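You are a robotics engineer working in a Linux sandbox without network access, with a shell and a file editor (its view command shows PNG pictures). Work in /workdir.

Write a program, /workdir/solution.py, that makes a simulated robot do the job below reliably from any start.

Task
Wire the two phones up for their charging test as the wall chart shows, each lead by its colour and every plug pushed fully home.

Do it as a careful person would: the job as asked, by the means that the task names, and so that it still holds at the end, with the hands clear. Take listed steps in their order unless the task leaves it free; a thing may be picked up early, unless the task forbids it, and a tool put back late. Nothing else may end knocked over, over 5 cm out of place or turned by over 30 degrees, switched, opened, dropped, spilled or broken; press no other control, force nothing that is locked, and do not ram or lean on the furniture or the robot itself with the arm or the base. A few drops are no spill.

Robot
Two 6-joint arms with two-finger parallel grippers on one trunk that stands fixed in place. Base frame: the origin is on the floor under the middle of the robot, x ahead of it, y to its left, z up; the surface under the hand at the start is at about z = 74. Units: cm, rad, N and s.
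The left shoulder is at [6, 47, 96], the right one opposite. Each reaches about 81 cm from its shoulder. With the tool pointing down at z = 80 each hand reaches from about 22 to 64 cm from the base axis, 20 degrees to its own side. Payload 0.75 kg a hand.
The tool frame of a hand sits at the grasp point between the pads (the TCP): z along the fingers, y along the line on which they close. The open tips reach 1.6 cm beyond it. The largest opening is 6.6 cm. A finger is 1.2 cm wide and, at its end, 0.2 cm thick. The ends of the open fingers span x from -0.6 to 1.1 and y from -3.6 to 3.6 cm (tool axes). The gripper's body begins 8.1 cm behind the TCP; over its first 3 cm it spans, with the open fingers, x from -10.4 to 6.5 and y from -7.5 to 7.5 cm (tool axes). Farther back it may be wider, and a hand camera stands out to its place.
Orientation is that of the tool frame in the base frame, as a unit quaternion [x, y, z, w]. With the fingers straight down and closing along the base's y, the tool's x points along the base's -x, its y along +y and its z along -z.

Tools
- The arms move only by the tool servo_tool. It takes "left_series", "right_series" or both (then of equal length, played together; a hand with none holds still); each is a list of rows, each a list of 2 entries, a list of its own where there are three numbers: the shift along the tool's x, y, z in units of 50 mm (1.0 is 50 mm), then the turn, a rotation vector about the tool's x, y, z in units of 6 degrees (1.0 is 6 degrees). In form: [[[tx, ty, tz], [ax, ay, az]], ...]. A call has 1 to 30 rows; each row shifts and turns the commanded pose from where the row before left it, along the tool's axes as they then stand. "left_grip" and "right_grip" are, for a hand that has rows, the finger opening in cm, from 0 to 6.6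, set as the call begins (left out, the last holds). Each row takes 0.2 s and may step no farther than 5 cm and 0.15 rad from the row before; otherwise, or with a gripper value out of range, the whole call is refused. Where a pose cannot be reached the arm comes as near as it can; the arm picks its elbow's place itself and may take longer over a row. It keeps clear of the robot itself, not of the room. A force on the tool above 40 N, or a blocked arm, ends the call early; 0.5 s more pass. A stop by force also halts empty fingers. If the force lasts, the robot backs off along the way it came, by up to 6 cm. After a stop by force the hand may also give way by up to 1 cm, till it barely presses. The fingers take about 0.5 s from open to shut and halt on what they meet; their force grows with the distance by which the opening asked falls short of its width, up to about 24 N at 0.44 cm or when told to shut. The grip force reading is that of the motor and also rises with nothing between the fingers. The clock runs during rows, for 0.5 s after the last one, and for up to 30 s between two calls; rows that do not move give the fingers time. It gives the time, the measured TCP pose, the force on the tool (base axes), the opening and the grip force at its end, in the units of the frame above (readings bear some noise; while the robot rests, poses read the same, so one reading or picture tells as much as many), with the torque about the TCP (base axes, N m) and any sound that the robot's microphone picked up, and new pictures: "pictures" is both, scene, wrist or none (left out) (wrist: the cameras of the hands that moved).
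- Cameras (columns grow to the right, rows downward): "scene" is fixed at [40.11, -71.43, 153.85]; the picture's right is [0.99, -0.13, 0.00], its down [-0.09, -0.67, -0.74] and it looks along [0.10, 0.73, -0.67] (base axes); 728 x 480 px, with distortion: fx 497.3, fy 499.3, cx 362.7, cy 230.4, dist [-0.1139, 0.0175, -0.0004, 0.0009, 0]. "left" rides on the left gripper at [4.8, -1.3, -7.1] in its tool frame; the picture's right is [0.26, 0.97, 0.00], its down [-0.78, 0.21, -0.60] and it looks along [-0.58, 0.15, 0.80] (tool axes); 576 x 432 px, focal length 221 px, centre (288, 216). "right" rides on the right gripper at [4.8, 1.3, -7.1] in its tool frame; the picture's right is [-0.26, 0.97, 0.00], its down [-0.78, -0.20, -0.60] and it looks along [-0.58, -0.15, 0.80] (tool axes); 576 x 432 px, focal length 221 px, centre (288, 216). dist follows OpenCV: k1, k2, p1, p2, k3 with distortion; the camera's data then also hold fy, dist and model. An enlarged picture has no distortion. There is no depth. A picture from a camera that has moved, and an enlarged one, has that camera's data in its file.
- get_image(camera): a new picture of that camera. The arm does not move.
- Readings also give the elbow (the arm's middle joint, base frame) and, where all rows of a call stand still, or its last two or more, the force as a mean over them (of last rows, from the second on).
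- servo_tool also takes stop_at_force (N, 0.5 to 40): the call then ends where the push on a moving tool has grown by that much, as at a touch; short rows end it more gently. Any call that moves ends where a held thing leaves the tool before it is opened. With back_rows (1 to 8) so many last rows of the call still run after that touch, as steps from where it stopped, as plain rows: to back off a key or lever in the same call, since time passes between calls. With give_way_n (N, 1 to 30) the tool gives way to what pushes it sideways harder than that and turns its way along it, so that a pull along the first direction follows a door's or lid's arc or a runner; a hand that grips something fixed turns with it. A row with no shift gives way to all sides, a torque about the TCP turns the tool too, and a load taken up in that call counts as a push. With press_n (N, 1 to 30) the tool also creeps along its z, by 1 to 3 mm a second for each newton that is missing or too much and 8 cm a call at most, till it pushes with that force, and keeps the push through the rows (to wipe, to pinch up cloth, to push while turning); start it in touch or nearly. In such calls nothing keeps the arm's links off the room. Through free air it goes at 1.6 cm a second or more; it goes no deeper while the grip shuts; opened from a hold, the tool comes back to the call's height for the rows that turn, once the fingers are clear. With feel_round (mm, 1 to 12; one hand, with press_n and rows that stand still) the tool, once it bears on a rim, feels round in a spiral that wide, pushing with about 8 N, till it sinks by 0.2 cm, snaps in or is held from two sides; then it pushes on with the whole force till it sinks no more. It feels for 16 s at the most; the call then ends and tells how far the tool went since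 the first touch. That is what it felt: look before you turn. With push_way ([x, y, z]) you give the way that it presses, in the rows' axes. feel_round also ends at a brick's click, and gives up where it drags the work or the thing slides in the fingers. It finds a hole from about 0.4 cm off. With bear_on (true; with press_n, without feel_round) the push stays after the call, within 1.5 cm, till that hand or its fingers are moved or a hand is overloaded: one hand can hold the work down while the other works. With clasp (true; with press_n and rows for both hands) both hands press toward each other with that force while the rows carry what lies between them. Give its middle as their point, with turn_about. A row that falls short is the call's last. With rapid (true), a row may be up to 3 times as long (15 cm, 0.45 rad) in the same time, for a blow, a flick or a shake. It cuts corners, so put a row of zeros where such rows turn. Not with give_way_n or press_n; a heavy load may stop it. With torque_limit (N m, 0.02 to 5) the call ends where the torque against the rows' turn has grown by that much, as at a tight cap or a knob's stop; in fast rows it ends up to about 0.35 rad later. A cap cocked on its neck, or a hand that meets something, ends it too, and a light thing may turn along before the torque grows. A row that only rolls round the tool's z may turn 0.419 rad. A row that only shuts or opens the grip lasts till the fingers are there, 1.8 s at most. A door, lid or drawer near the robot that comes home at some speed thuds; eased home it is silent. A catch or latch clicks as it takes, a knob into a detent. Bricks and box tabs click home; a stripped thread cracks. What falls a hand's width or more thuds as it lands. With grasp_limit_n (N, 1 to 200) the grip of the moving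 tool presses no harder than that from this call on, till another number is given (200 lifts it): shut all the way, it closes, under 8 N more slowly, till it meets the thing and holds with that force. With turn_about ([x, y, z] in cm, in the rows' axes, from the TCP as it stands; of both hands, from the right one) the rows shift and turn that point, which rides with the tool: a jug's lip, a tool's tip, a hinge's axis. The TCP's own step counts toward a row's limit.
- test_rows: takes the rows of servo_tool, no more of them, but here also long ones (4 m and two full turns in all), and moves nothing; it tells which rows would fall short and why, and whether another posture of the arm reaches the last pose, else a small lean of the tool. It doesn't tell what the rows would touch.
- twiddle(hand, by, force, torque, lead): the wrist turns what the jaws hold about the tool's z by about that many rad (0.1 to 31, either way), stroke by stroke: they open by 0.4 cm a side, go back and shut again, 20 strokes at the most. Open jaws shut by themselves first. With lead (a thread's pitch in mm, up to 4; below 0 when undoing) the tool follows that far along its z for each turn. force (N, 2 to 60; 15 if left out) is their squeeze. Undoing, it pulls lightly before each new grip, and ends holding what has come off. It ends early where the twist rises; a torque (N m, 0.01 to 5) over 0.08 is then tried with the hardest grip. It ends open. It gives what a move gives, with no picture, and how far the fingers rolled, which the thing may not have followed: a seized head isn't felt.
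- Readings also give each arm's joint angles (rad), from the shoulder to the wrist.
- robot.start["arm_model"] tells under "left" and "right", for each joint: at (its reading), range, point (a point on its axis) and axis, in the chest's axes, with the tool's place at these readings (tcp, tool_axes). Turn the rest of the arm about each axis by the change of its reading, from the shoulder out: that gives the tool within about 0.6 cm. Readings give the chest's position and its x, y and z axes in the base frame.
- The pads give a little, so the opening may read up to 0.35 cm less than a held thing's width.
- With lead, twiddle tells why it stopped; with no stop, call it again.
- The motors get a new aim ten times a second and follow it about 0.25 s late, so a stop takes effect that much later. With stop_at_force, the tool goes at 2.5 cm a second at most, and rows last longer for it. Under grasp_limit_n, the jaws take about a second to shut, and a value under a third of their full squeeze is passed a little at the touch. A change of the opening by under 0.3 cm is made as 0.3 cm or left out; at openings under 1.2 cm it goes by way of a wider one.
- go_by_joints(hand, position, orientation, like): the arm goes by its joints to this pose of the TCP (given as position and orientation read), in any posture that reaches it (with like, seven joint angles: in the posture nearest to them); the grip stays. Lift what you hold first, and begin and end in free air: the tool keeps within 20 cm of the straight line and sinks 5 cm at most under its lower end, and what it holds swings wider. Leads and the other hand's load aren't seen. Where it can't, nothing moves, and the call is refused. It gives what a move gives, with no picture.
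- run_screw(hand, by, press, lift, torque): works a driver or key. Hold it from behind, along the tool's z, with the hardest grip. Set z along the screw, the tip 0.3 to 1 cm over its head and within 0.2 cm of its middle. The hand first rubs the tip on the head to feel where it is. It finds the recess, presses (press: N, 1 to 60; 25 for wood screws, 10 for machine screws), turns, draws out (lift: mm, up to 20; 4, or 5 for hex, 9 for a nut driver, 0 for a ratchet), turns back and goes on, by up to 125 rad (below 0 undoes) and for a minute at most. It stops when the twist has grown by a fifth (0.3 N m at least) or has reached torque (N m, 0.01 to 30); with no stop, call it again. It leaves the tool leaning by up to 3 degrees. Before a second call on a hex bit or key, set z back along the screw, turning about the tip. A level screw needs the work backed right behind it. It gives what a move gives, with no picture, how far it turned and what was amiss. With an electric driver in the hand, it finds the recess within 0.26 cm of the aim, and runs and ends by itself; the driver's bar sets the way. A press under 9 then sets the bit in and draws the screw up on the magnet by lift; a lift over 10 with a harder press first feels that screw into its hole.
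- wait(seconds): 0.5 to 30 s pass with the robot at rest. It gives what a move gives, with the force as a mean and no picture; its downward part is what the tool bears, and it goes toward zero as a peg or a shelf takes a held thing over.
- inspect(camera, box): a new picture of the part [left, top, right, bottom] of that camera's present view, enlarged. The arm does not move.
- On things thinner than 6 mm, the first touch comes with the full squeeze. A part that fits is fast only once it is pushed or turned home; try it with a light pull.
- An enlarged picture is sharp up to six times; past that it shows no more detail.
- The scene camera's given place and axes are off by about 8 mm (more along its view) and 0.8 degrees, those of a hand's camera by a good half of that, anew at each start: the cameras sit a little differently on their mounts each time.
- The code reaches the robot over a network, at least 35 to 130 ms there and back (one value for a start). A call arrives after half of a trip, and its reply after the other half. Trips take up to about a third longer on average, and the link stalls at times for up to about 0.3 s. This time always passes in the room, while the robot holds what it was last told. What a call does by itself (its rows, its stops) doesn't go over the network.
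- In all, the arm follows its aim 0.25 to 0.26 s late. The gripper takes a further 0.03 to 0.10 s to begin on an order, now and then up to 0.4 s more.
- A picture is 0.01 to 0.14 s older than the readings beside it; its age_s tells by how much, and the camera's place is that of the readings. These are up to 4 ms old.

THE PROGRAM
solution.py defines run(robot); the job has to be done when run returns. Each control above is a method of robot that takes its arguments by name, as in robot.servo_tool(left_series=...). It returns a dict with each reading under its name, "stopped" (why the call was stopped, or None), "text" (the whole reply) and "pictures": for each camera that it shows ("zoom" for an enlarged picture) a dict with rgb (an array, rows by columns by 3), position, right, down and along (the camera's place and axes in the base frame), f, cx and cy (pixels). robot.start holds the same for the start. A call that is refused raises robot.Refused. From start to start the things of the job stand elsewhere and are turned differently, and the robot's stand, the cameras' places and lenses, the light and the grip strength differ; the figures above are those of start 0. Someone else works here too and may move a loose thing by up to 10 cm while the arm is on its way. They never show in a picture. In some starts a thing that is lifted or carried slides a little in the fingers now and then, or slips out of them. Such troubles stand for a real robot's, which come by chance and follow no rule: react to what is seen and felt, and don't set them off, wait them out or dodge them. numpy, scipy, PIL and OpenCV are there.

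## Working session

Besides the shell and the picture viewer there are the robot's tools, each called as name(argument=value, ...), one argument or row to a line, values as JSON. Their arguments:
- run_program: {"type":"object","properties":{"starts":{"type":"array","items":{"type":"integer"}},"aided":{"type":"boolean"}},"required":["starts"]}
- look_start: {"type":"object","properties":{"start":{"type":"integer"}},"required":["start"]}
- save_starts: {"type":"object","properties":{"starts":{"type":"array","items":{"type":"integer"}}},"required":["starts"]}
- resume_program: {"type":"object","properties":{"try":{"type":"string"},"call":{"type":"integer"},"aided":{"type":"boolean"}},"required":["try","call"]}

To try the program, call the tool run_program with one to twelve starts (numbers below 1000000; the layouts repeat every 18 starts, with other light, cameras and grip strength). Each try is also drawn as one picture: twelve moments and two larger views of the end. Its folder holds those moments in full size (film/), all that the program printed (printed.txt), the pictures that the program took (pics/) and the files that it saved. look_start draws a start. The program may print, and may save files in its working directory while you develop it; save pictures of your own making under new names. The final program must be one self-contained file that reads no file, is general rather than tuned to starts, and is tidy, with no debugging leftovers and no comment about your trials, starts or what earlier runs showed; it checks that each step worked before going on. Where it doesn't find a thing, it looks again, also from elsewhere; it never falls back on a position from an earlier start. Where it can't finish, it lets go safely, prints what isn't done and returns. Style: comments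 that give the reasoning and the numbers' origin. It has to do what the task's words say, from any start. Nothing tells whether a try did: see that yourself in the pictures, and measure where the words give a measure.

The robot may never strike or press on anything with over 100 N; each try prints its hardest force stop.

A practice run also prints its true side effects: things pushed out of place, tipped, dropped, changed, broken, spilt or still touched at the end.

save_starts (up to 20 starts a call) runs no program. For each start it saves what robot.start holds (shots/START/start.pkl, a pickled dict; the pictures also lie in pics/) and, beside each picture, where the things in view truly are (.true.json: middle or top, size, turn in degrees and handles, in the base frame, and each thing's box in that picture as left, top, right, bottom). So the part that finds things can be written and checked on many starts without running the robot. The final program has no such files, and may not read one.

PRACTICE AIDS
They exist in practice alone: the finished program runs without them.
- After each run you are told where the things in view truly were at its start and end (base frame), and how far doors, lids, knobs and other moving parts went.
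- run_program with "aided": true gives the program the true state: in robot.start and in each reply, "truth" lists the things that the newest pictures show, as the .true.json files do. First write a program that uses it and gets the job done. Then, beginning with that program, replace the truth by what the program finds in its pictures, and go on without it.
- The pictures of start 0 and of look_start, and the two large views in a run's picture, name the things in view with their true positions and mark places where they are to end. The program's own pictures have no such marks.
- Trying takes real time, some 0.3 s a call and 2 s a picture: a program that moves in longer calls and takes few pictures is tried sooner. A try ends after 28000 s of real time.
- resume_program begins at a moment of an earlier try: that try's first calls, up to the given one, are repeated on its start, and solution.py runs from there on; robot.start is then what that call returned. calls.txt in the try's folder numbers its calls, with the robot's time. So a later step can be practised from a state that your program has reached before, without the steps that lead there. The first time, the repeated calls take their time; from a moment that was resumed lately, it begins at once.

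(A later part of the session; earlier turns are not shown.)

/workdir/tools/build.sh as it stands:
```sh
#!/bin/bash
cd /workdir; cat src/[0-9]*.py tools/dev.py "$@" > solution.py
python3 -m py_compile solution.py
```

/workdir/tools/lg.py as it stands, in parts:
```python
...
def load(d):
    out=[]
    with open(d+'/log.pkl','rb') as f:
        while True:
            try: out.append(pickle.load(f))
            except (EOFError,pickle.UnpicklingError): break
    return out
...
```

```bash
cd /workdir && cat src/40_arm.py; ls runs/053_start10815; grep -n -i "force\|stop" runs/053_start10815/calls.txt | head -20; head -5 runs/053_start10815/calls.txt; cat runs/053_start10815/printed.txt
```

```text
# ---------------------------------------------------------------------------
# The arms.
# ---------------------------------------------------------------------------

JOINTS = [0, 1, 3, 4, 5, 6]  # the third of the seven readings belongs to no joint
STRAIGHT_ELBOW = 0.2  # its reading where the arm model reaches farthest; the joint's stop is just past that
BENT = np.array([0.8, 0.3, 1.5, 0.0, 1.4, 0.8])  # a posture with the hand pointing down before the trunk
FULL_OPEN = 6.6
STILL = [[0.0, 0.0, 0.0], [0.0, 0.0, 0.0]]
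# N m per rad: force readings against the joints' lag, with the tool held fast.
STIFFNESS = np.array([77.0, 210.0, 160.0, 50.0, 95.0, 12.0])
# Friction leaves a joint 5 to 15 mrad behind its command. A run-up of three
# times that is sure to take up the lag from one side.
RUN_UP = np.array([0.02, 0.045, 0.045, 0.02, 0.025, 0.025])


def camera_pose(picture):
    axes = np.column_stack([picture["right"], picture["down"], picture["along"]])
    return pose(picture["position"], Rotation.from_matrix(axes).as_matrix())


class Chain:
    """An arm's kinematics, from robot.start["arm_model"]."""

    def __init__(self, start, side):
        model = start["arm_model"][side]
        chest = pose(start["chest position"], np.transpose(start["chest axes"]))
        self.at = np.array(model["at"])[JOINTS]
        self.limits = np.array(model["range"])[JOINTS]
        self.points = carry(chest, model["point"])[JOINTS]
        self.axes = unit(np.array(model["axis"])[JOINTS] @ chest[:3, :3].T)
        self.tool = chest @ pose(model["tcp"], Rotation.from_matrix(np.transpose(model["tool_axes"])).as_matrix())
        self.offsets = np.zeros(6)  # how far each joint is truly turned beyond its reading

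    def forward(self, angles):
        """The tool's pose at these joint readings, and how it shifts and turns (base axes) with each joint."""
        turns = Rotation.from_rotvec(self.axes * (angles + self.offsets - self.at)[:, None]).as_matrix()
        moved, points, axes = np.eye(4), [], []
        for point, axis, matrix in zip(self.points, self.axes, turns):
            points.append(carry(moved, point))
            axes.append(moved[:3, :3] @ axis)
            moved = moved @ pose(point - matrix @ point, matrix)
        tool = moved @ self.tool
        return tool, np.vstack([np.cross(axes, tool[:3, 3] - np.array(points)).T, np.transpose(axes)])

    def slant(self, angles):
        """The tool's true pose in the frame that the robot tells for it, which knows nothing of the offsets."""
        return inverse(self.forward(angles - self.offsets)[0]) @ self.forward(angles)[0]

    def solve(self, target, angles):
        """Joint angles near `angles` that give the target with the elbow on its bent side, or None."""
        scale = np.array([1, 1, 1, 20, 20, 20.0])  # a radian counts like the hand's length
        for _ in range(40):
            tool, rates = self.forward(angles)
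            miss = difference(tool, target) * scale
            if np.abs(miss).max() < 0.005:
                return angles
            rates = rates * scale[:, None]
            step = np.linalg.solve(rates.T @ rates + 0.02 * np.eye(6), rates.T @ miss)
            angles = angles + step * min(1.0, 0.3 / np.abs(step).max())
            angles[2] = max(angles[2], STRAIGHT_ELBOW + 0.02)
        return None

    def posture(self, target, near):
        """Joint angles for the target with the wrist bent as at the start, or None.

        The same pose can be had with the forearm spun half round and the
        wrist bent the other way. Keeping to one of the two, the wrist never
        has to pass through straight, where the arm cannot follow.
        """
        angles = self.solve(target, near)
        if angles is None:
            return None
        if angles[4] < 0:
            angles = angles * (1, 1, 1, 1, -1, 1) + (0, 0, 0, np.pi, 0, np.pi)
        return self.solve(target, (angles + np.pi) % (2 * np.pi) - np.pi)

    def ease(self, angles):
        """1 well off the joints' limits, the stretched elbow and the straight wrist; 0 or less at them."""
        if angles is None:
            return 0.0
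        room = np.minimum(angles - self.limits[:, 0], self.limits[:, 1] - angles).min()
        return min(1.0, (room - 0.05) / 0.25, (angles[2] - 0.3) / 0.5, (angles[4] - 0.1) / 0.3)

    def glide(self, start, end, step):
        """Poses between two postures: the TCP goes straight, and the wrist's joints turn evenly."""
        first, last = (self.forward(angles)[0][:3, 3] for angles in (start, end))
        count = int(np.ceil(max(np.linalg.norm(last - first) / step, np.abs(end - start).max() / 0.16)))
        freedom = np.array([1, 1, 1, 0.02, 0.02, 0])
        poses = []
        for share in np.arange(1, count) / max(count, 1):
            angles = start + share * (end - start)
            for _ in range(3):
                tool, rates = self.forward(angles)
                rates = rates[:3] * freedom
                miss = first + share * (last - first) - tool[:3, 3]
                angles = angles + freedom * (rates.T @ np.linalg.solve(rates @ rates.T + np.eye(3), miss))
            poses.append(self.forward(angles)[0])
        return poses


def difference(start, end):
    """Shift and turn from one pose to another, in base axes."""
    return np.r_[end[:3, 3] - start[:3, 3], Rotation.from_matrix(end[:3, :3] @ start[:3, :3].T).as_rotvec()]


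def displaced(start, six):
    return pose(start[:3, 3] + six[:3], Rotation.from_rotvec(six[3:]).as_matrix() @ start[:3, :3])


def route(start, targets, step, angle=0.14):
    """Poses on the straight ways from target to target, at most `step` cm and `angle` rad apart."""
    poses = [start]
    for target in targets:
        last, way = poses[-1], difference(poses[-1], target)
        count = int(np.ceil(max(np.linalg.norm(way[:3]) / step, np.linalg.norm(way[3:]) / angle, 1)))
        poses += [displaced(last, way * (k + 1) / count) for k in range(count)]
    return poses[1:]


class Arm:
    """One arm with its camera.

    `tool` is the measured pose and `aim` the commanded one, both set right for
    the joints' offsets. `told` and `sent` are the same as the robot has them.
    """

    def __init__(self, robot, side):
        self.robot, self.side = robot, side
        self.chain = Chain(robot.start, side)
        self.read(robot.start)
        self.assume(self.tool)
        self.told_mount = inverse(self.told) @ camera_pose(robot.start["pictures"][side])
        self.mount = self.told_mount
        self.twin = None  # the other arm
        self.sounds = []
        self.stop = None  # why the last move that ended early did so

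    def read(self, reply):
        side = self.side
        self.angles = np.array(reply[side + "_joint angles"])[JOINTS]
        self.told = pose(reply[side + "_position"], Rotation.from_quat(reply[side + "_orientation"]).as_matrix())
        self.tool = self.told @ self.chain.slant(self.angles)
        self.load = np.r_[reply.get(side + "_mean force", reply[side + "_wrist_force"]), reply[side + "_torque"]]
        self.opening = reply[side + "_grip_width"]

    def assume(self, aim):
        """Take this pose, close to the tool's, to be the commanded one."""
        self.aim, self.sent = aim, aim @ inverse(self.chain.slant(self.angles))

    def set_offsets(self, offsets):
        self.chain.offsets = offsets
        slant = self.chain.slant(self.angles)
        self.tool, self.aim = self.told @ slant, self.sent @ slant

    def as_told(self, poses):
        """A run of true poses as they have to be commanded."""
        angles = self.angles
        for target in poses:
            solved = self.chain.solve(target, angles)
            angles = angles if solved is None else solved
            yield target @ inverse(self.chain.slant(angles))

    def play(self, poses, grip=None, rest=0):
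        """Command these poses, and then `rest` rows that stand still. True if it ran to its end."""
        rows, last = [], self.sent
        for target in route(last, self.as_told(poses), 4.8, 0.148):
            step = twist(inverse(last) @ target)
            rows.append([(step[:3] / 5.0).tolist(), (np.degrees(step[3:]) / 6.0).tolist()])
            last = target
        rows += [STILL] * rest
        options = {} if grip is None else {self.side + "_grip": float(grip)}
        for first in range(0, len(rows), 30):
            try:
                reply = self.robot.servo_tool(**{self.side + "_series": rows[first:first + 30]}, **options)
            except self.robot.Refused as refusal:
                raise Setback(f"a move was refused ({refusal})") from refusal
            self.read(reply)
            self.twin.read(reply)
            self.sounds += [text for text in reply["text"].splitlines() if text.startswith("heard")]
            if reply["stopped"] or "out of reach" in reply["text"]:
                self.stop = reply["stopped"] or "out of reach"
                # A stop makes both arms forget their aims.
                for arm in (self, self.twin) if reply["stopped"] else (self,):
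                    arm.assume(arm.tool)
                return False
        self.aim, self.sent = [self.aim, *poses][-1], last
        # In free air the tool stays within 3 cm of its aim. If not, the reckoning of the aim has slipped.
        if np.linalg.norm(self.load[:3]) < 7 and np.linalg.norm(difference(self.tool, self.aim)[:3]) > 3.0:
            pulling = self.sprung(self.tool, -self.load)
            if np.linalg.norm(difference(pulling, self.aim)[:3]) > 3.0:
                note(self, "RESYNC", difference(pulling, self.aim)[:3])  #dev
                self.assume(pulling)
        return True

    def move(self, *targets, step=1.5, **options):
        """Short straight moves, `step` cm a row."""
        return self.play(route(self.aim, targets, step), **options)

    def travel(self, *targets, step=3.5, **options):
        """Long moves through free air, in which the hand may turn a lot."""
        poses, angles = [], self.chain.solve(self.aim, self.angles)
        for target in targets:
            goal = self.chain.posture(target, self.angles if angles is None else angles)
            if angles is None or goal is None:
                poses += route((poses or [self.aim])[-1], [target], step)
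            else:
                poses += self.chain.glide(angles, goal, step) + [target]
            angles = goal
        return self.play(poses, **options)

    def fold(self, target):
        """Go by the joints to this pose in free air. Under rows, a straight elbow may bend backward to its stop."""
        angles = self.chain.posture(target, BENT)
        told = target @ inverse(self.chain.slant(angles))
        try:
            reply = self.robot.go_by_joints(hand=self.side, position=told[:3, 3].tolist(),
                                            orientation=Rotation.from_matrix(told[:3, :3]).as_quat().tolist(),
                                            like=np.insert(angles, 2, 0.0).tolist())
        except self.robot.Refused as refusal:
            raise Setback(f"a move was refused ({refusal})") from refusal
        self.read(reply)
        self.twin.read(reply)
        self.assume(self.tool if reply["stopped"] else target)

    def joints_for(self, target):
        angles = self.chain.solve(target, self.angles)
        if angles is None:
            raise Setback("the place is out of reach")
        return angles

    def arrive(self, aim, way, distance):
        """Come to `aim` along the direction `way`, from `distance` cm before it.

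        Each joint comes briskly and always from the same side. Its lag is then
        the same each time, to a millimetre at the tool, and so an error that
        was seen after one arrival can be taken off the next aim. Joints that
        the way itself hardly turns get a run-up, which is over by halfway.
        """
        angles = self.joints_for(aim)
        travel = np.linalg.solve(self.chain.forward(angles)[1], np.r_[way * distance, 0, 0, 0])
        extra = np.sign(travel + 0.002) * np.maximum(RUN_UP - 0.6 * np.abs(travel), 0)
        poses = [self.chain.forward(angles - travel * left - extra * run_up)[0]
                 for left, run_up in ((1, 1), (1, 1), (0.8, 0.5), (0.6, 0.1), (0.4, 0), (0.2, 0))]
        return self.move(*poses, aim, step=2.5, rest=3)

    def sprung(self, aim, wrench):
        """The aim at which the soft joints press with `wrench` (N, N m) more than at `aim`.

        A plain step ahead would press mostly along the arm, not along the step.
        """
        angles = self.chain.solve(aim, self.angles)
        if angles is None:
            raise Setback("the place is out of reach")
        torques = self.chain.forward(self.angles)[1].T @ (wrench * (0.01, 0.01, 0.01, 1, 1, 1))
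        return self.chain.forward(angles + torques / STIFFNESS)[0]

    def wrench(self, point, force):
        """A force at a point, as force and torque about the TCP."""
        return np.r_[force, np.cross(point - self.tool[:3, 3], force) / 100.0]

    def relax(self):
        """Stop pressing, so that the hand does not spring when it comes free."""
        for _ in range(3):
            if np.linalg.norm(self.load[:3]) > 5:
                self.move(self.sprung(self.aim, self.load), rest=2)

    def view_of(self, picture):
        told = camera_pose(picture) @ inverse(self.told_mount)
        return View(picture, told @ self.chain.slant(self.angles), self.mount, self.opening)

    def look(self):
        return self.view_of(self.robot.get_image(camera=self.side)["pictures"][self.side])

    def look_at(self, points, margin=0.0):
        """An enlarged picture that holds these points, and `margin` cm round them."""
        whole = self.robot.start["pictures"][self.side]
        view = View(whole, self.tool, self.mount, self.opening)
        points = np.reshape(points, (-1, 3))
        pixels = view.pixels(points)
        border = margin * view.f / np.linalg.norm(points - view.eye, axis=1).min()
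        zoom = np.clip(np.min(view.size / (np.ptp(pixels, axis=0) + 2 * border + 1)), 1.0, 6.0)
        if zoom < 1.1:
            return self.look()
        half = np.ceil(view.size[0] / zoom / 8) * np.array([4, 3])
        middle = np.round(np.clip((pixels.min(0) + pixels.max(0)) / 2, half, view.size - half))
        box = [int(value) for value in np.r_[middle - half, middle + half]]
        return self.view_of(self.robot.inspect(camera=self.side, box=box)["pictures"]["zoom"])

    def find_mount(self, picture):
        """Find where the camera truly sits, from the fingers in its picture."""
        view = View(picture, np.eye(4), self.told_mount, self.opening)
        outline = finger_outline(self.opening)
        # The mount is off by some millimetres: try shifts of up to 1.3 cm, then fit.
        steps = np.arange(-1.3, 1.31, 0.1)
        shifts = np.stack(np.meshgrid(steps, steps, steps[::2]), -1).reshape(-1, 1, 3)
        pixels, normals = normals_in(view, outline.points + shifts, outline.tangents)
        level = np.log(cv2.GaussianBlur(view.rgb.mean(2), (0, 0), 1.5) + 10)
        contrast = sample(level, pixels + 2.5 * normals) - sample(level, pixels - 2.5 * normals)
        best = pose(shifts[np.clip(contrast, -0.5, 0.5).sum(1).argmax(), 0])
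        fit = fit_outline(view, lambda *_: outline, best, spread(0.5, 0.35), 0.25)
        self.mount = inverse(fit.pose) @ self.told_mount


calls.txt
film
film.png
pics
printed.txt
solution.py
1 2.2 s servo_tool
2 5.6 s servo_tool
3 5.8 s get_image
4 10.1 s servo_tool
5 10.2 s get_image
```

```bash
cd /workdir && python3 - <<'E'
import glob,json,os,numpy as np
d='runs/053_start10815'
fs=sorted(glob.glob(d+'/pics/*.json'),key=lambda f:int(os.path.basename(f).split('_')[0]))
calls={int(l.split()[0]):l.strip() for l in open(d+'/calls.txt') if l.split()[0].isdigit()}
for f in fs:
    n=int(os.path.basename(f).split('_')[0])
    if 290<n<480:
        j=json.load(open(f))
        print(os.path.basename(f)[:-5], calls.get(n,''), np.round(j.get('position',[0,0,0]),1), round(j.get('f',0)))
E
```

```text
291_zoom 291 475.0 s servo_tool [31.3  1.5 78.2] 838
295_zoom 295 479.9 s servo_tool [31.3  1.5 80.3] 1061
297_zoom 297 483.2 s servo_tool [39.6  7.2 86.6] 637
300_zoom 300 486.6 s inspect [41.9  5.3 80.7] 1061
301_zoom 301 488.5 s servo_tool [41.9  5.3 80.7] 498
303_zoom 303 496.6 s servo_tool [44.2  5.8 80.6] 442
305_zoom 305 500.3 s servo_tool [44.5  5.8 80.8] 430
307_zoom 307 504.4 s servo_tool [45.4  5.6 80.7] 408
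309_zoom 309 504.6 s inspect [45.6  5.6 80.8] 398
312_zoom 312 510.2 s servo_tool [45.9  5.6 80.8] 388
314_zoom 314 513.5 s servo_tool [46.1  5.6 80.8] 379
316_zoom 316 516.2 s servo_tool [46.2  5.6 80.8] 379
318_zoom 318 518.9 s servo_tool [46.2  5.5 80.8] 370
327_left 327 531.8 s servo_tool [ 34.8   9.8 110.8] 221
328_zoom 328 534.0 s servo_tool [ 34.8   9.8 110.8] 1327
329_zoom 329 535.2 s servo_tool [ 34.9   9.8 110.8] 1327
330_zoom 330 540.7 s servo_tool [ 34.9   9.8 110.8] 1327
333_zoom 333 546.2 s servo_tool [39.8 -1.9 88.1] 637
335_zoom 335 553.3 s servo_tool [41.8 -3.9 82.2] 612
337_zoom 337 554.2 s inspect [41.4 -4.2 80. ] 590
342_zoom 342 571.5 s inspect [41.2 -4.4 81.6] 724
344_zoom 344 575.0 s inspect [35.3 -8.4 89.2] 637
352_zoom 352 589.5 s servo_tool [37.9 -6.8 83.5] 724
353_zoom 353 594.4 s servo_tool [37.9 -6.8 83.5] 468
356_zoom 356 600.3 s servo_tool [39.9 -7.  83.6] 430
358_zoom 358 604.4 s servo_tool [40.3 -7.1 83.7] 419
360_zoom 360 604.7 s inspect [41.1 -6.8 83.8] 398
362_zoom 362 607.6 s inspect [41.4 -6.9 83.7] 388
364_zoom 364 610.5 s inspect [41.6 -7.  83.6] 379
366_zoom 366 614.0 s inspect [41.7 -6.9 83.6] 379
368_zoom 368 616.9 s inspect [42.  -7.  83.5] 370
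382_left 382 643.5 s servo_tool [ 35.    9.9 110.7] 221
383_zoom 383 645.6 s servo_tool [ 35.    9.9 110.7] 1327
384_zoom 384 648.6 s servo_tool [ 35.    9.8 110.7] 1327
387_zoom 387 652.9 s inspect [31.4  9.9 88.4] 663
389_zoom 389 655.4 s inspect [32.3  7.8 82.2] 663
391_zoom 391 659.7 s inspect [32.2  7.9 79.8] 663
396_zoom 396 669.9 s servo_tool [32.2  8.1 82. ] 758
398_zoom 398 671.8 s servo_tool [34.4 -0.2 90.3] 692
407_zoom 407 689.6 s inspect [36.7 -2.7 83.3] 758
408_zoom 408 691.1 s inspect [36.7 -2.7 83.3] 482
410_zoom 410 696.7 s servo_tool [38.9 -2.2 83.7] 442
412_zoom 412 700.0 s servo_tool [39.2 -2.  83.7] 430
414_zoom 414 702.8 s servo_tool [40.1 -2.3 83.6] 408
416_zoom 416 704.8 s servo_tool [40.7 -2.4 83.6] 388
418_zoom 418 706.9 s inspect [40.8 -2.3 83.6] 388
420_zoom 420 710.3 s inspect [40.9 -2.4 83.6] 388
435_right 435 736.2 s inspect [ 40.  -21.7 110.7] 221
436_zoom 436 737.6 s servo_tool [ 40.  -21.6 110.7] 1327
437_zoom 437 739.6 s servo_tool [ 40.  -21.6 110.7] 1225
438_zoom 438 742.5 s servo_tool [ 40.  -21.6 110.7] 995
440_zoom 440 742.7 s inspect [ 28.1 -36.5  91.9] 692
442_zoom 442 745.6 s inspect [ 28.7 -36.3  85. ] 663
445_zoom 445 752.2 s servo_tool [ 28.3 -36.3  82.5] 590
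447_zoom 447 754.9 s servo_tool [ 28.1 -36.4  82.6] 590
456_right 456 768.5 s servo_tool [ 39.8 -21.2 110.6] 221
457_zoom 457 769.5 s servo_tool [ 39.8 -21.2 110.6] 1327
458_zoom 458 773.9 s servo_tool [ 39.8 -21.1 110.6] 1327
459_zoom 459 775.4 s servo_tool [ 39.8 -21.1 110.6] 1225
461_zoom 461 779.6 s servo_tool [ 29.4 -19.8  86.1] 692
463_zoom 463 783.1 s get_image [ 33.3 -20.4  80.7] 663
466_zoom 466 791.1 s servo_tool [ 33.  -20.   78.6] 724
469_zoom 469 794.2 s inspect [ 33.1 -19.8  81.2] 884
471_zoom 471 797.2 s inspect [ 35.1 -11.5  88.4] 637
479_zoom 479 813.3 s servo_tool [ 38.  -11.4  81.5] 884
```

View /workdir/runs/053_start10815/film.png

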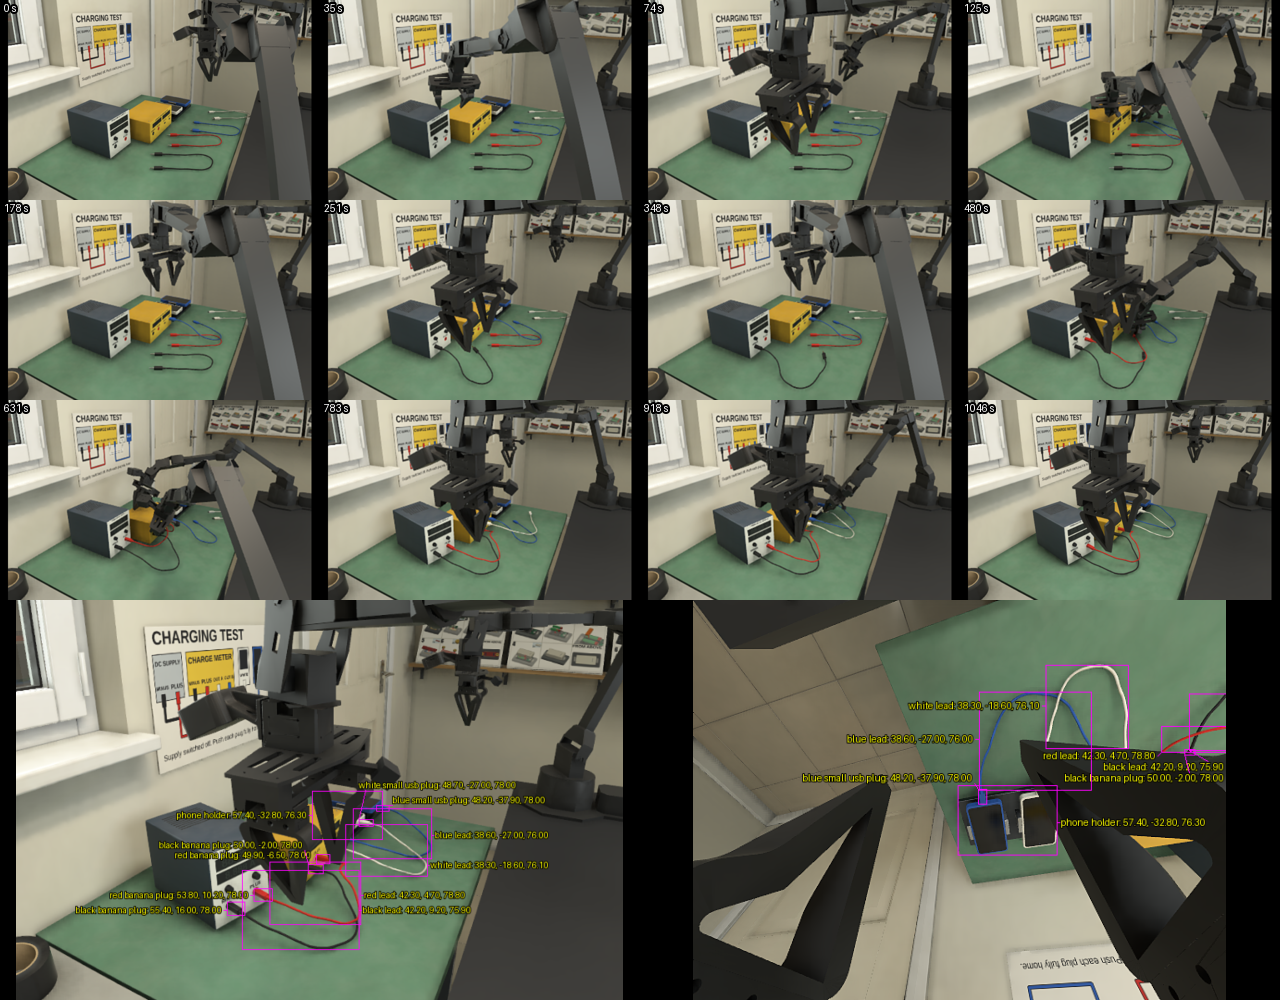

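```bash
cd /workdir && cat tools/dev.py | head -120; bash tools/build.sh; cat tools/sm.sh
```

```text
# ---- dev only ----
import pickle, sys
np.set_printoptions(precision=2, suppress=True, linewidth=170)
class Log:
    def __init__(self,robot):
        global ROBOT; ROBOT=self
        self.r=robot; self.start=robot.start; self.Refused=robot.Refused
        self.f=open('log.pkl','wb'); self.n=0; self.truth={}
        self._put('start',{},robot.start)
    def _put(self,name,kw,rep):
        d={k:v for k,v in rep.items() if k!='pictures'}
        if rep.get('truth'): self.truth=rep['truth']
        d['pictures']={c:{a:(b if a!='rgb' else cv2.imencode('.png',b)[1]) for a,b in p.items()} for c,p in (rep.get('pictures') or {}).items()}
        for p in (rep.get('pictures') or {}).values(): p['call']=self.n
        pickle.dump((self.n,name,kw,d),self.f); self.f.flush()
    def __getattr__(self,name):
        def call(**kw):
            dump_state(self.n)
            rep=getattr(self.r,name)(**kw); self.n+=1; self._put(name,kw,rep)
            odd=[l for l in rep.get('text','').split('\n') if l and not l.startswith(('left_','right_','chest','clock','left joints','right joints')) and 'times; it has' not in l and name=='servo_tool']
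            odd=[l[:110] for l in odd if not l.startswith('stops so far')]
            if odd and LOGF: print(f'   [{self.n}]',odd,file=LOGF,flush=True)
            return rep
        return call
_vinit=View.__init__
def _vi(self,picture,*a):
    _vinit(self,picture,*a); self.call=picture.get('call',-1)
View.__init__=_vi
def draw(view,outline,where,im=None):
    im=view.rgb.astype('u1').copy() if im is None else im
    if not len(outline.points): return im
    px,nr=normals_in(view,carry(where,outline.points),outline.tangents@where[:3,:3].T)
    ok=view.inside(px)
    if not ok.any(): return im
    off,found=find_edges(view,px[ok],nr[ok],outline.weights[ok],2.5)
    for u,o,f in zip(px[ok],off,found):
        cv2.circle(im,(int(u[0]*16),int(u[1]*16)),18,(0,255,255) if f and abs(o)<1.2 else (255,0,255),-1,cv2.LINE_AA,4)
    return im
_fit=fit_outline
DRAWN={}
def fit_outline(view,outline_of,*a,**k):
    f=_fit(view,outline_of,*a,**k); f.dbg=([view],outline_of); return f
def keep(f,tag=''):
    views,outline_of=f.dbg
    for v in views:
        im=DRAWN[v.call]=draw(v,outline_of(v,f.pose),f.pose,DRAWN.get(v.call)); 
        import os; os.makedirs('dbg',exist_ok=True); cv2.imwrite(f'dbg/{v.call:04d}.jpg',im[...,::-1],[1,92])
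def six(T):
    t=twist(T); return f'{t[:3]} {np.degrees(t[3:]).round(1)}'
def resumed(robot,run):
    """dev: make a resumed robot.start look like a full start"""
    import glob
    first=pickle.load(open(glob.glob(f'/workdir/runs/{run:03d}_*')[0]+'/log.pkl','rb'))[3]
    for p in first['pictures'].values(): p['rgb']=cv2.imdecode(p['rgb'],1)
    now=dict(robot.start); robot=Log(robot); robot.start=first
    arms={h:Arm(robot,h) for h in('left','right')}
    for h,a in arms.items(): a.calibrate(first['pictures'][h]); a.read(now); a.aim=a.tool
    return robot,arms
LOGF=None; ROBOT=None
def note(arm,*a):
    global LOGF
    LOGF=LOGF or open('notes.txt','w')
    print(ROBOT.n if ROBOT else 0,arm.side[0].upper() if arm else '-',*[round(x,2) if isinstance(x,float) else x for x in a],file=LOGF,flush=True)
def finish(robot):
    robot.get_image(camera='scene')

JOB=None; STATEF=None
_jinit=Job.__init__
def _ji(self,robot):
    global JOB
    _jinit(self,robot); JOB=self
Job.__init__=_ji
def dump_state(n,path='states.pkl'):
    global STATEF
    if JOB is None: return
    STATEF=STATEF or open(path,'wb')
    pickle.dump((n,[dict({k:v for k,v in h.__dict__.items() if k not in('robot','chain','reply','twin','devices')},offsets=h.chain.offsets) for h in JOB.hands],
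        [(e.home,e.roll,e.hand and e.hand.side,e.pitch,e.moves,e.snagged) for e in JOB.ends],[(d.pose,d.sure) for d in JOB.devices]),STATEF); STATEF.flush()
def set_state(job,st):
    hs,es,ds=st
    for h,s in zip(job.hands,hs): h.__dict__.update(s); h.chain.offsets=s['offsets']
    for e,o in zip(job.ends,es): e.home,e.roll,side,e.pitch,e.moves,e.snagged=o; e.hand=side and job.hands[side=='right']
    for d,o in zip(job.devices,ds): d.pose,d.sure=o
    job.calibrated=True
def note_sightings(job,sightings):
    pickle.dump([(h.side,d.name,*r) for h,d,*r in sightings],open('sightings.pkl','wb'))
def resume_job(robot,run,call):
    import glob
    d=glob.glob(f'/workdir/runs/{run}')[0]
    first=pickle.load(open(d+'/log.pkl','rb'))[3]
    for p in first['pictures'].values(): p['rgb']=cv2.imdecode(p['rgb'],1)
    now=dict(robot.start); robot=Log(robot); robot.start=first
    job=Job(robot); f=open(d+'/states.pkl','rb')
    while True:
        n,*st=pickle.load(f)
        if n==call: break
    set_state(job,st)
    for h in job.hands: h.read(now)
    return robot,job
def tr(robot,*keys):
    return [(t['name'][:11],t['centre'],t.get('yaw'),t.get('tilt')) for t in robot.truth if any(k in t['name'] for k in keys) and 'lead' not in t['name']]
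#!/bin/bash
# sm.sh RUN START [pattern]: short summary of a try
grep -E "${3:-PLAN|ASIDE|SETBACK|\[[0-9]+\] \[.(stop|heard: [^s])|lost|opening|True$}" /workdir/runs/$(printf %03d $1)_start$2/notes.txt | grep -v loose | sed -e "s/banana plug into//; s/USB plug into//; s/'//g; s/  */ /g" | cut -c1-130
```

```bash
cd /workdir && python3 - <<'E'
import cv2,numpy as np,glob
d='runs/053_start10815/pics/'
ims=[cv2.resize(cv2.imread(d+n+'.png'),(576,432)) for n in ('327_left','344_zoom','352_zoom','382_left')]
cv2.imwrite('view/a.png',np.vstack([np.hstack(ims[:2]),np.hstack(ims[2:])]))
E
sed -n 318,384p runs/053_start10815/calls.txt | tr '\n' ';'; ls runs/053_start10815/film
```

```text
318 518.9 s servo_tool;319 519.0 s inspect;320 521.5 s servo_tool;321 521.6 s inspect;322 524.0 s servo_tool;323 524.1 s inspect;324 526.5 s servo_tool;325 528.7 s servo_tool;326 530.6 s servo_tool;327 531.8 s servo_tool;328 534.0 s servo_tool;329 535.2 s servo_tool;330 540.7 s servo_tool;331 542.1 s servo_tool;332 544.1 s servo_tool;333 546.2 s servo_tool;334 549.4 s servo_tool;335 553.3 s servo_tool;336 553.4 s get_image;337 554.2 s inspect;338 557.5 s inspect;339 567.5 s servo_tool;340 567.7 s inspect;341 571.4 s servo_tool;342 571.5 s inspect;343 574.9 s servo_tool;344 575.0 s inspect;345 578.0 s servo_tool;346 579.8 s servo_tool;347 581.0 s servo_tool;348 583.1 s servo_tool;349 583.2 s inspect;350 587.5 s servo_tool;351 587.6 s inspect;352 589.5 s servo_tool;353 594.4 s servo_tool;354 596.8 s servo_tool;355 598.5 s servo_tool;356 600.3 s servo_tool;357 601.7 s servo_tool;358 604.4 s servo_tool;359 604.5 s inspect;360 604.7 s inspect;361 607.5 s servo_tool;362 607.6 s inspect;363 610.4 s servo_tool;364 610.5 s inspect;365 613.9 s servo_tool;366 614.0 s inspect;367 616.8 s servo_tool;368 616.9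 s inspect;369 619.5 s servo_tool;370 619.6 s inspect;371 622.0 s servo_tool;372 622.1 s inspect;373 624.5 s servo_tool;374 626.8 s servo_tool;375 628.8 s servo_tool;376 630.9 s servo_tool;377 631.9 s servo_tool;378 636.4 s servo_tool;379 637.8 s servo_tool;380 639.8 s servo_tool;381 642.2 s servo_tool;382 643.5 s servo_tool;383 645.6 s servo_tool;384 648.6 s servo_tool;00_0s.png
01_35s.png
02_74s.png
03_125s.png
04_178s.png
05_251s.png
06_348s.png
07_480s.png
08_631s.png
09_783s.png
10_918s.png
11_1046s.png
```

run_program(
  starts=[10815],
  aided=true,
)

```text
start 10815: the program ran to its end; ended at 1090 s after 653 calls; force stops 0; side effects: none; picture: runs/054_start10815/film.png
truly, at the start (base frame, cm): red lead middle [33.8, -12.0, 74.3]; red banana plug middle [42.3, -2.9, 74.5], turned -62.0 degrees; red banana plug middle [46.1, -9.9, 74.5], turned -62.0 degrees; black lead middle [33.0, 3.5, 74.3]; black banana plug middle [41.7, 12.4, 74.5], turned -63.0 degrees; black banana plug middle [45.4, 5.3, 74.5], turned -63.0 degrees; blue lead middle [28.7, -24.7, 74.2]; blue wide usb plug middle [38.7, -18.0, 74.5], turned -76.0 degrees; blue small usb plug middle [40.7, -25.8, 74.4], turned -76.0 degrees; white lead middle [26.2, -43.9, 74.2]; white wide usb plug middle [33.4, -34.2, 74.5], turned -56.0 degrees; white small usb plug middle [37.9, -40.8, 74.4], turned -56.0 degrees; phone holder middle [57.4, -32.8, 76.3], turned -92.0 degrees; charge meter middle [58.0, -9.5, 78.8], turned -90.0 degrees
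truly, at the end (base frame, cm): red lead middle [42.6, 1.5, 76.2]; red banana plug middle [57.3, 6.5, 78.0], turned -92.0 degrees; red banana plug middle [50.0, -6.5, 78.0], turned -90.0 degrees; black lead middle [43.0, 7.6, 75.9]; black banana plug middle [57.5, 12.5, 78.0], turned -92.0 degrees; black banana plug middle [50.0, -2.0, 78.0], turned -90.0 degrees; blue lead middle [38.7, -27.0, 76.0]; blue wide usb plug middle [49.7, -17.0, 78.0], turned -89.0 degrees; blue small usb plug middle [48.2, -37.9, 78.0], turned -94.0 degrees; white lead middle [38.3, -18.6, 76.1]; white small usb plug middle [48.6, -27.0, 78.0], turned -92.0 degrees; phone holder middle [57.4, -32.8, 76.3], turned -92.0 degrees
```

View /workdir/view/a.png

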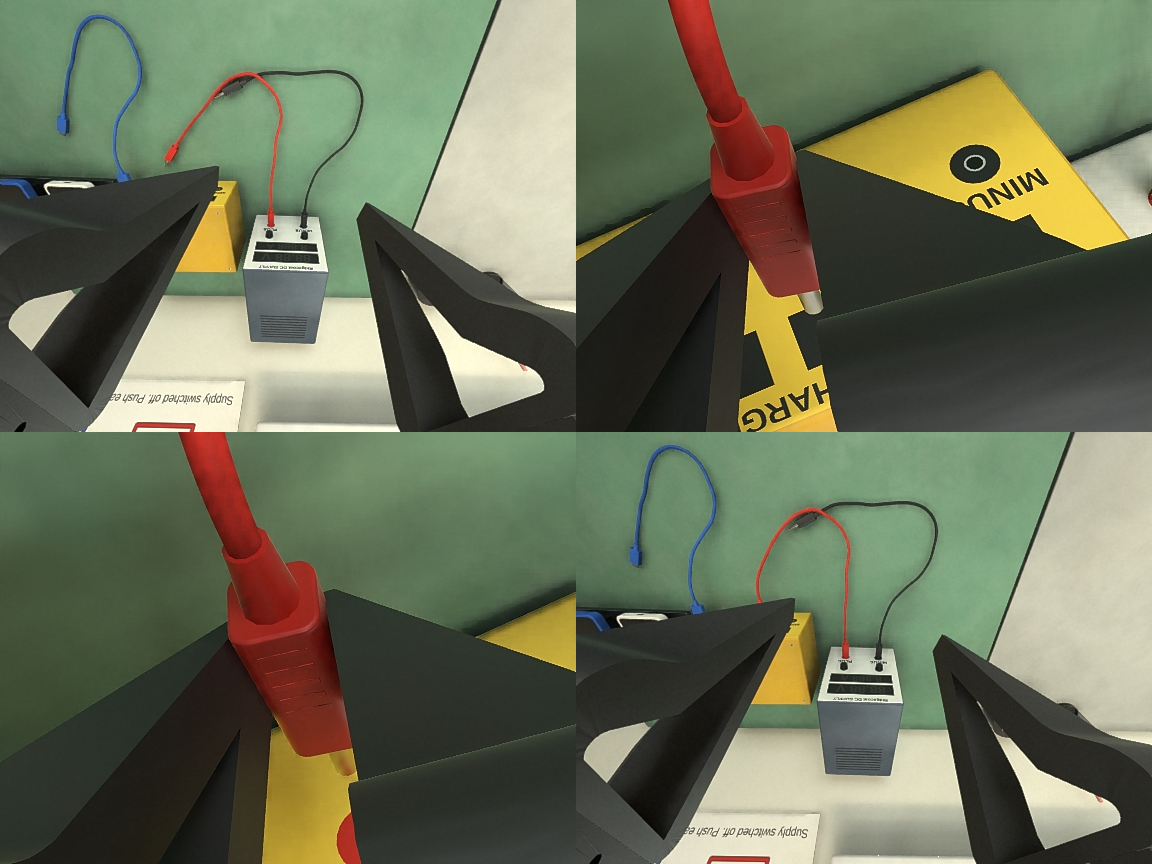

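```bash
cd /workdir && python3 - <<'E'
import cv2,numpy as np,glob,os,json
d='runs/053_start10815/pics/'
fs=sorted(glob.glob(d+'*.png'),key=lambda f:int(os.path.basename(f).split('_')[0]))
fs=[f for f in fs if 383<=int(os.path.basename(f).split('_')[0])<=435]
ims=[]
for f in fs:
    im=cv2.resize(cv2.imread(f),(320,240)); cv2.putText(im,os.path.basename(f)[:-4],(5,20),0,0.6,(0,255,255),2); ims.append(im)
while len(ims)%4: ims.append(ims[0]*0)
cv2.imwrite('view/a.png',np.vstack([np.hstack(ims[i:i+4]) for i in range(0,len(ims),4)]))
E
sed -n 336,392p runs/053_start10815/calls.txt | tr '\n' ';'; echo; bash tools/sm.sh 54 10815
```

```text
336 553.4 s get_image;337 554.2 s inspect;338 557.5 s inspect;339 567.5 s servo_tool;340 567.7 s inspect;341 571.4 s servo_tool;342 571.5 s inspect;343 574.9 s servo_tool;344 575.0 s inspect;345 578.0 s servo_tool;346 579.8 s servo_tool;347 581.0 s servo_tool;348 583.1 s servo_tool;349 583.2 s inspect;350 587.5 s servo_tool;351 587.6 s inspect;352 589.5 s servo_tool;353 594.4 s servo_tool;354 596.8 s servo_tool;355 598.5 s servo_tool;356 600.3 s servo_tool;357 601.7 s servo_tool;358 604.4 s servo_tool;359 604.5 s inspect;360 604.7 s inspect;361 607.5 s servo_tool;362 607.6 s inspect;363 610.4 s servo_tool;364 610.5 s inspect;365 613.9 s servo_tool;366 614.0 s inspect;367 616.8 s servo_tool;368 616.9 s inspect;369 619.5 s servo_tool;370 619.6 s inspect;371 622.0 s servo_tool;372 622.1 s inspect;373 624.5 s servo_tool;374 626.8 s servo_tool;375 628.8 s servo_tool;376 630.9 s servo_tool;377 631.9 s servo_tool;378 636.4 s servo_tool;379 637.8 s servo_tool;380 639.8 s servo_tool;381 642.2 s servo_tool;382 643.5 s servo_tool;383 645.6 s servo_tool;384 648.6 s servo_tool;385 652.0 s servo_tool;386 652.2 s get_image;387 652.9 s inspect;388 654.4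 s inspect;389 655.4 s inspect;390 659.6 s servo_tool;391 659.7 s inspect;392 662.6 s servo_tool;
57 R PLAN blue wide meter OUT B 0.78 right 52 0 0.79
93 R push 14 [0.45 0.06 0.19] [-8.03 2.11 -2.95] True
117 L PLAN black supply MINUS 0.95 left 52 0 0.95
151 L push 16 [ 1.59 0.02 -0.01] [-11.62 -3.11 -0.51] True
171 L ASIDE black meter MINUS [48.26 2.59 74.55] [ 0. 0. -32.9] [41. 6. 74.55] [0. 0. 0.6] 64 False
192 L PLAN red supply PLUS 0.0 None 0 0 0.76
192 R ASIDE red supply PLUS [43.15 -2.31 74.55] [ 0. 0. 29.1] [35. 6. 74.55] [ 0. 0. -1.6] 64 False
217 L PLAN red meter PLUS 0.78 right 40 15 0.78
256 R push 15 [1.26 0.04 0.22] [-8.06 4.63 -3.98] True
278 L ASIDE black meter MINUS [41.08 3.33 74.55] [ 0. 0. -57.4] [42. -1. 74.55] [0. 0. 0.2] 64 False
306 L ASIDE red supply PLUS [37.38 10.5 74.55] [ 0. 0. 63.7] [35. 15. 74.55] [ 0. 0. -1.6] 82 True
325 L PLAN red supply PLUS 0.76 left 46 -15 0.76
338 L SETBACK red supply PLUS the plug cannot be made out in the fingers
354 L PLAN black meter MINUS 0.83 left 52 -15 0.83
392 L push 14 [ 1.2 -0.05 0.08] [-7.29 -4.44 -3.36] True
410 L PLAN red supply PLUS 0.76 left 46 -15 0.76
448 L push 15 [1.32 0.02 0.02] [-4.54 -5.68 -5.3 ] True
459 R ASIDE white wide meter OUT A [ 34.47 -33.43 74.48] [ 0. 0. 34.2] [ 41. -21. 74.48] [0. 0. 0.6] 82 True
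477 R PLAN white wide meter OUT A 0.83 right 52 0 0.83
513 R push 14 [0.64 0.02 0.17] [-11.73 2.1 0.31] True
526 R ASIDE white small holder white phone [ 38.53 -40.41 74.41] [ 0. 0. -69.6] [ 38. -42. 74.41] [ 0. 0. -1.] 64 False
544 R PLAN blue small holder blue phone 0.57 right 76 0 0.57
576 R push 14 [ 0.52 -0.04 0.01] [-9.43 0.34 -2.28] True
585 R PLAN white small holder white phone 0.93 right 52 0 0.93
613 R push 11.5 [ 0.41 -0.01 0.08] [-5.97 1.85 -2.7 ] True
```

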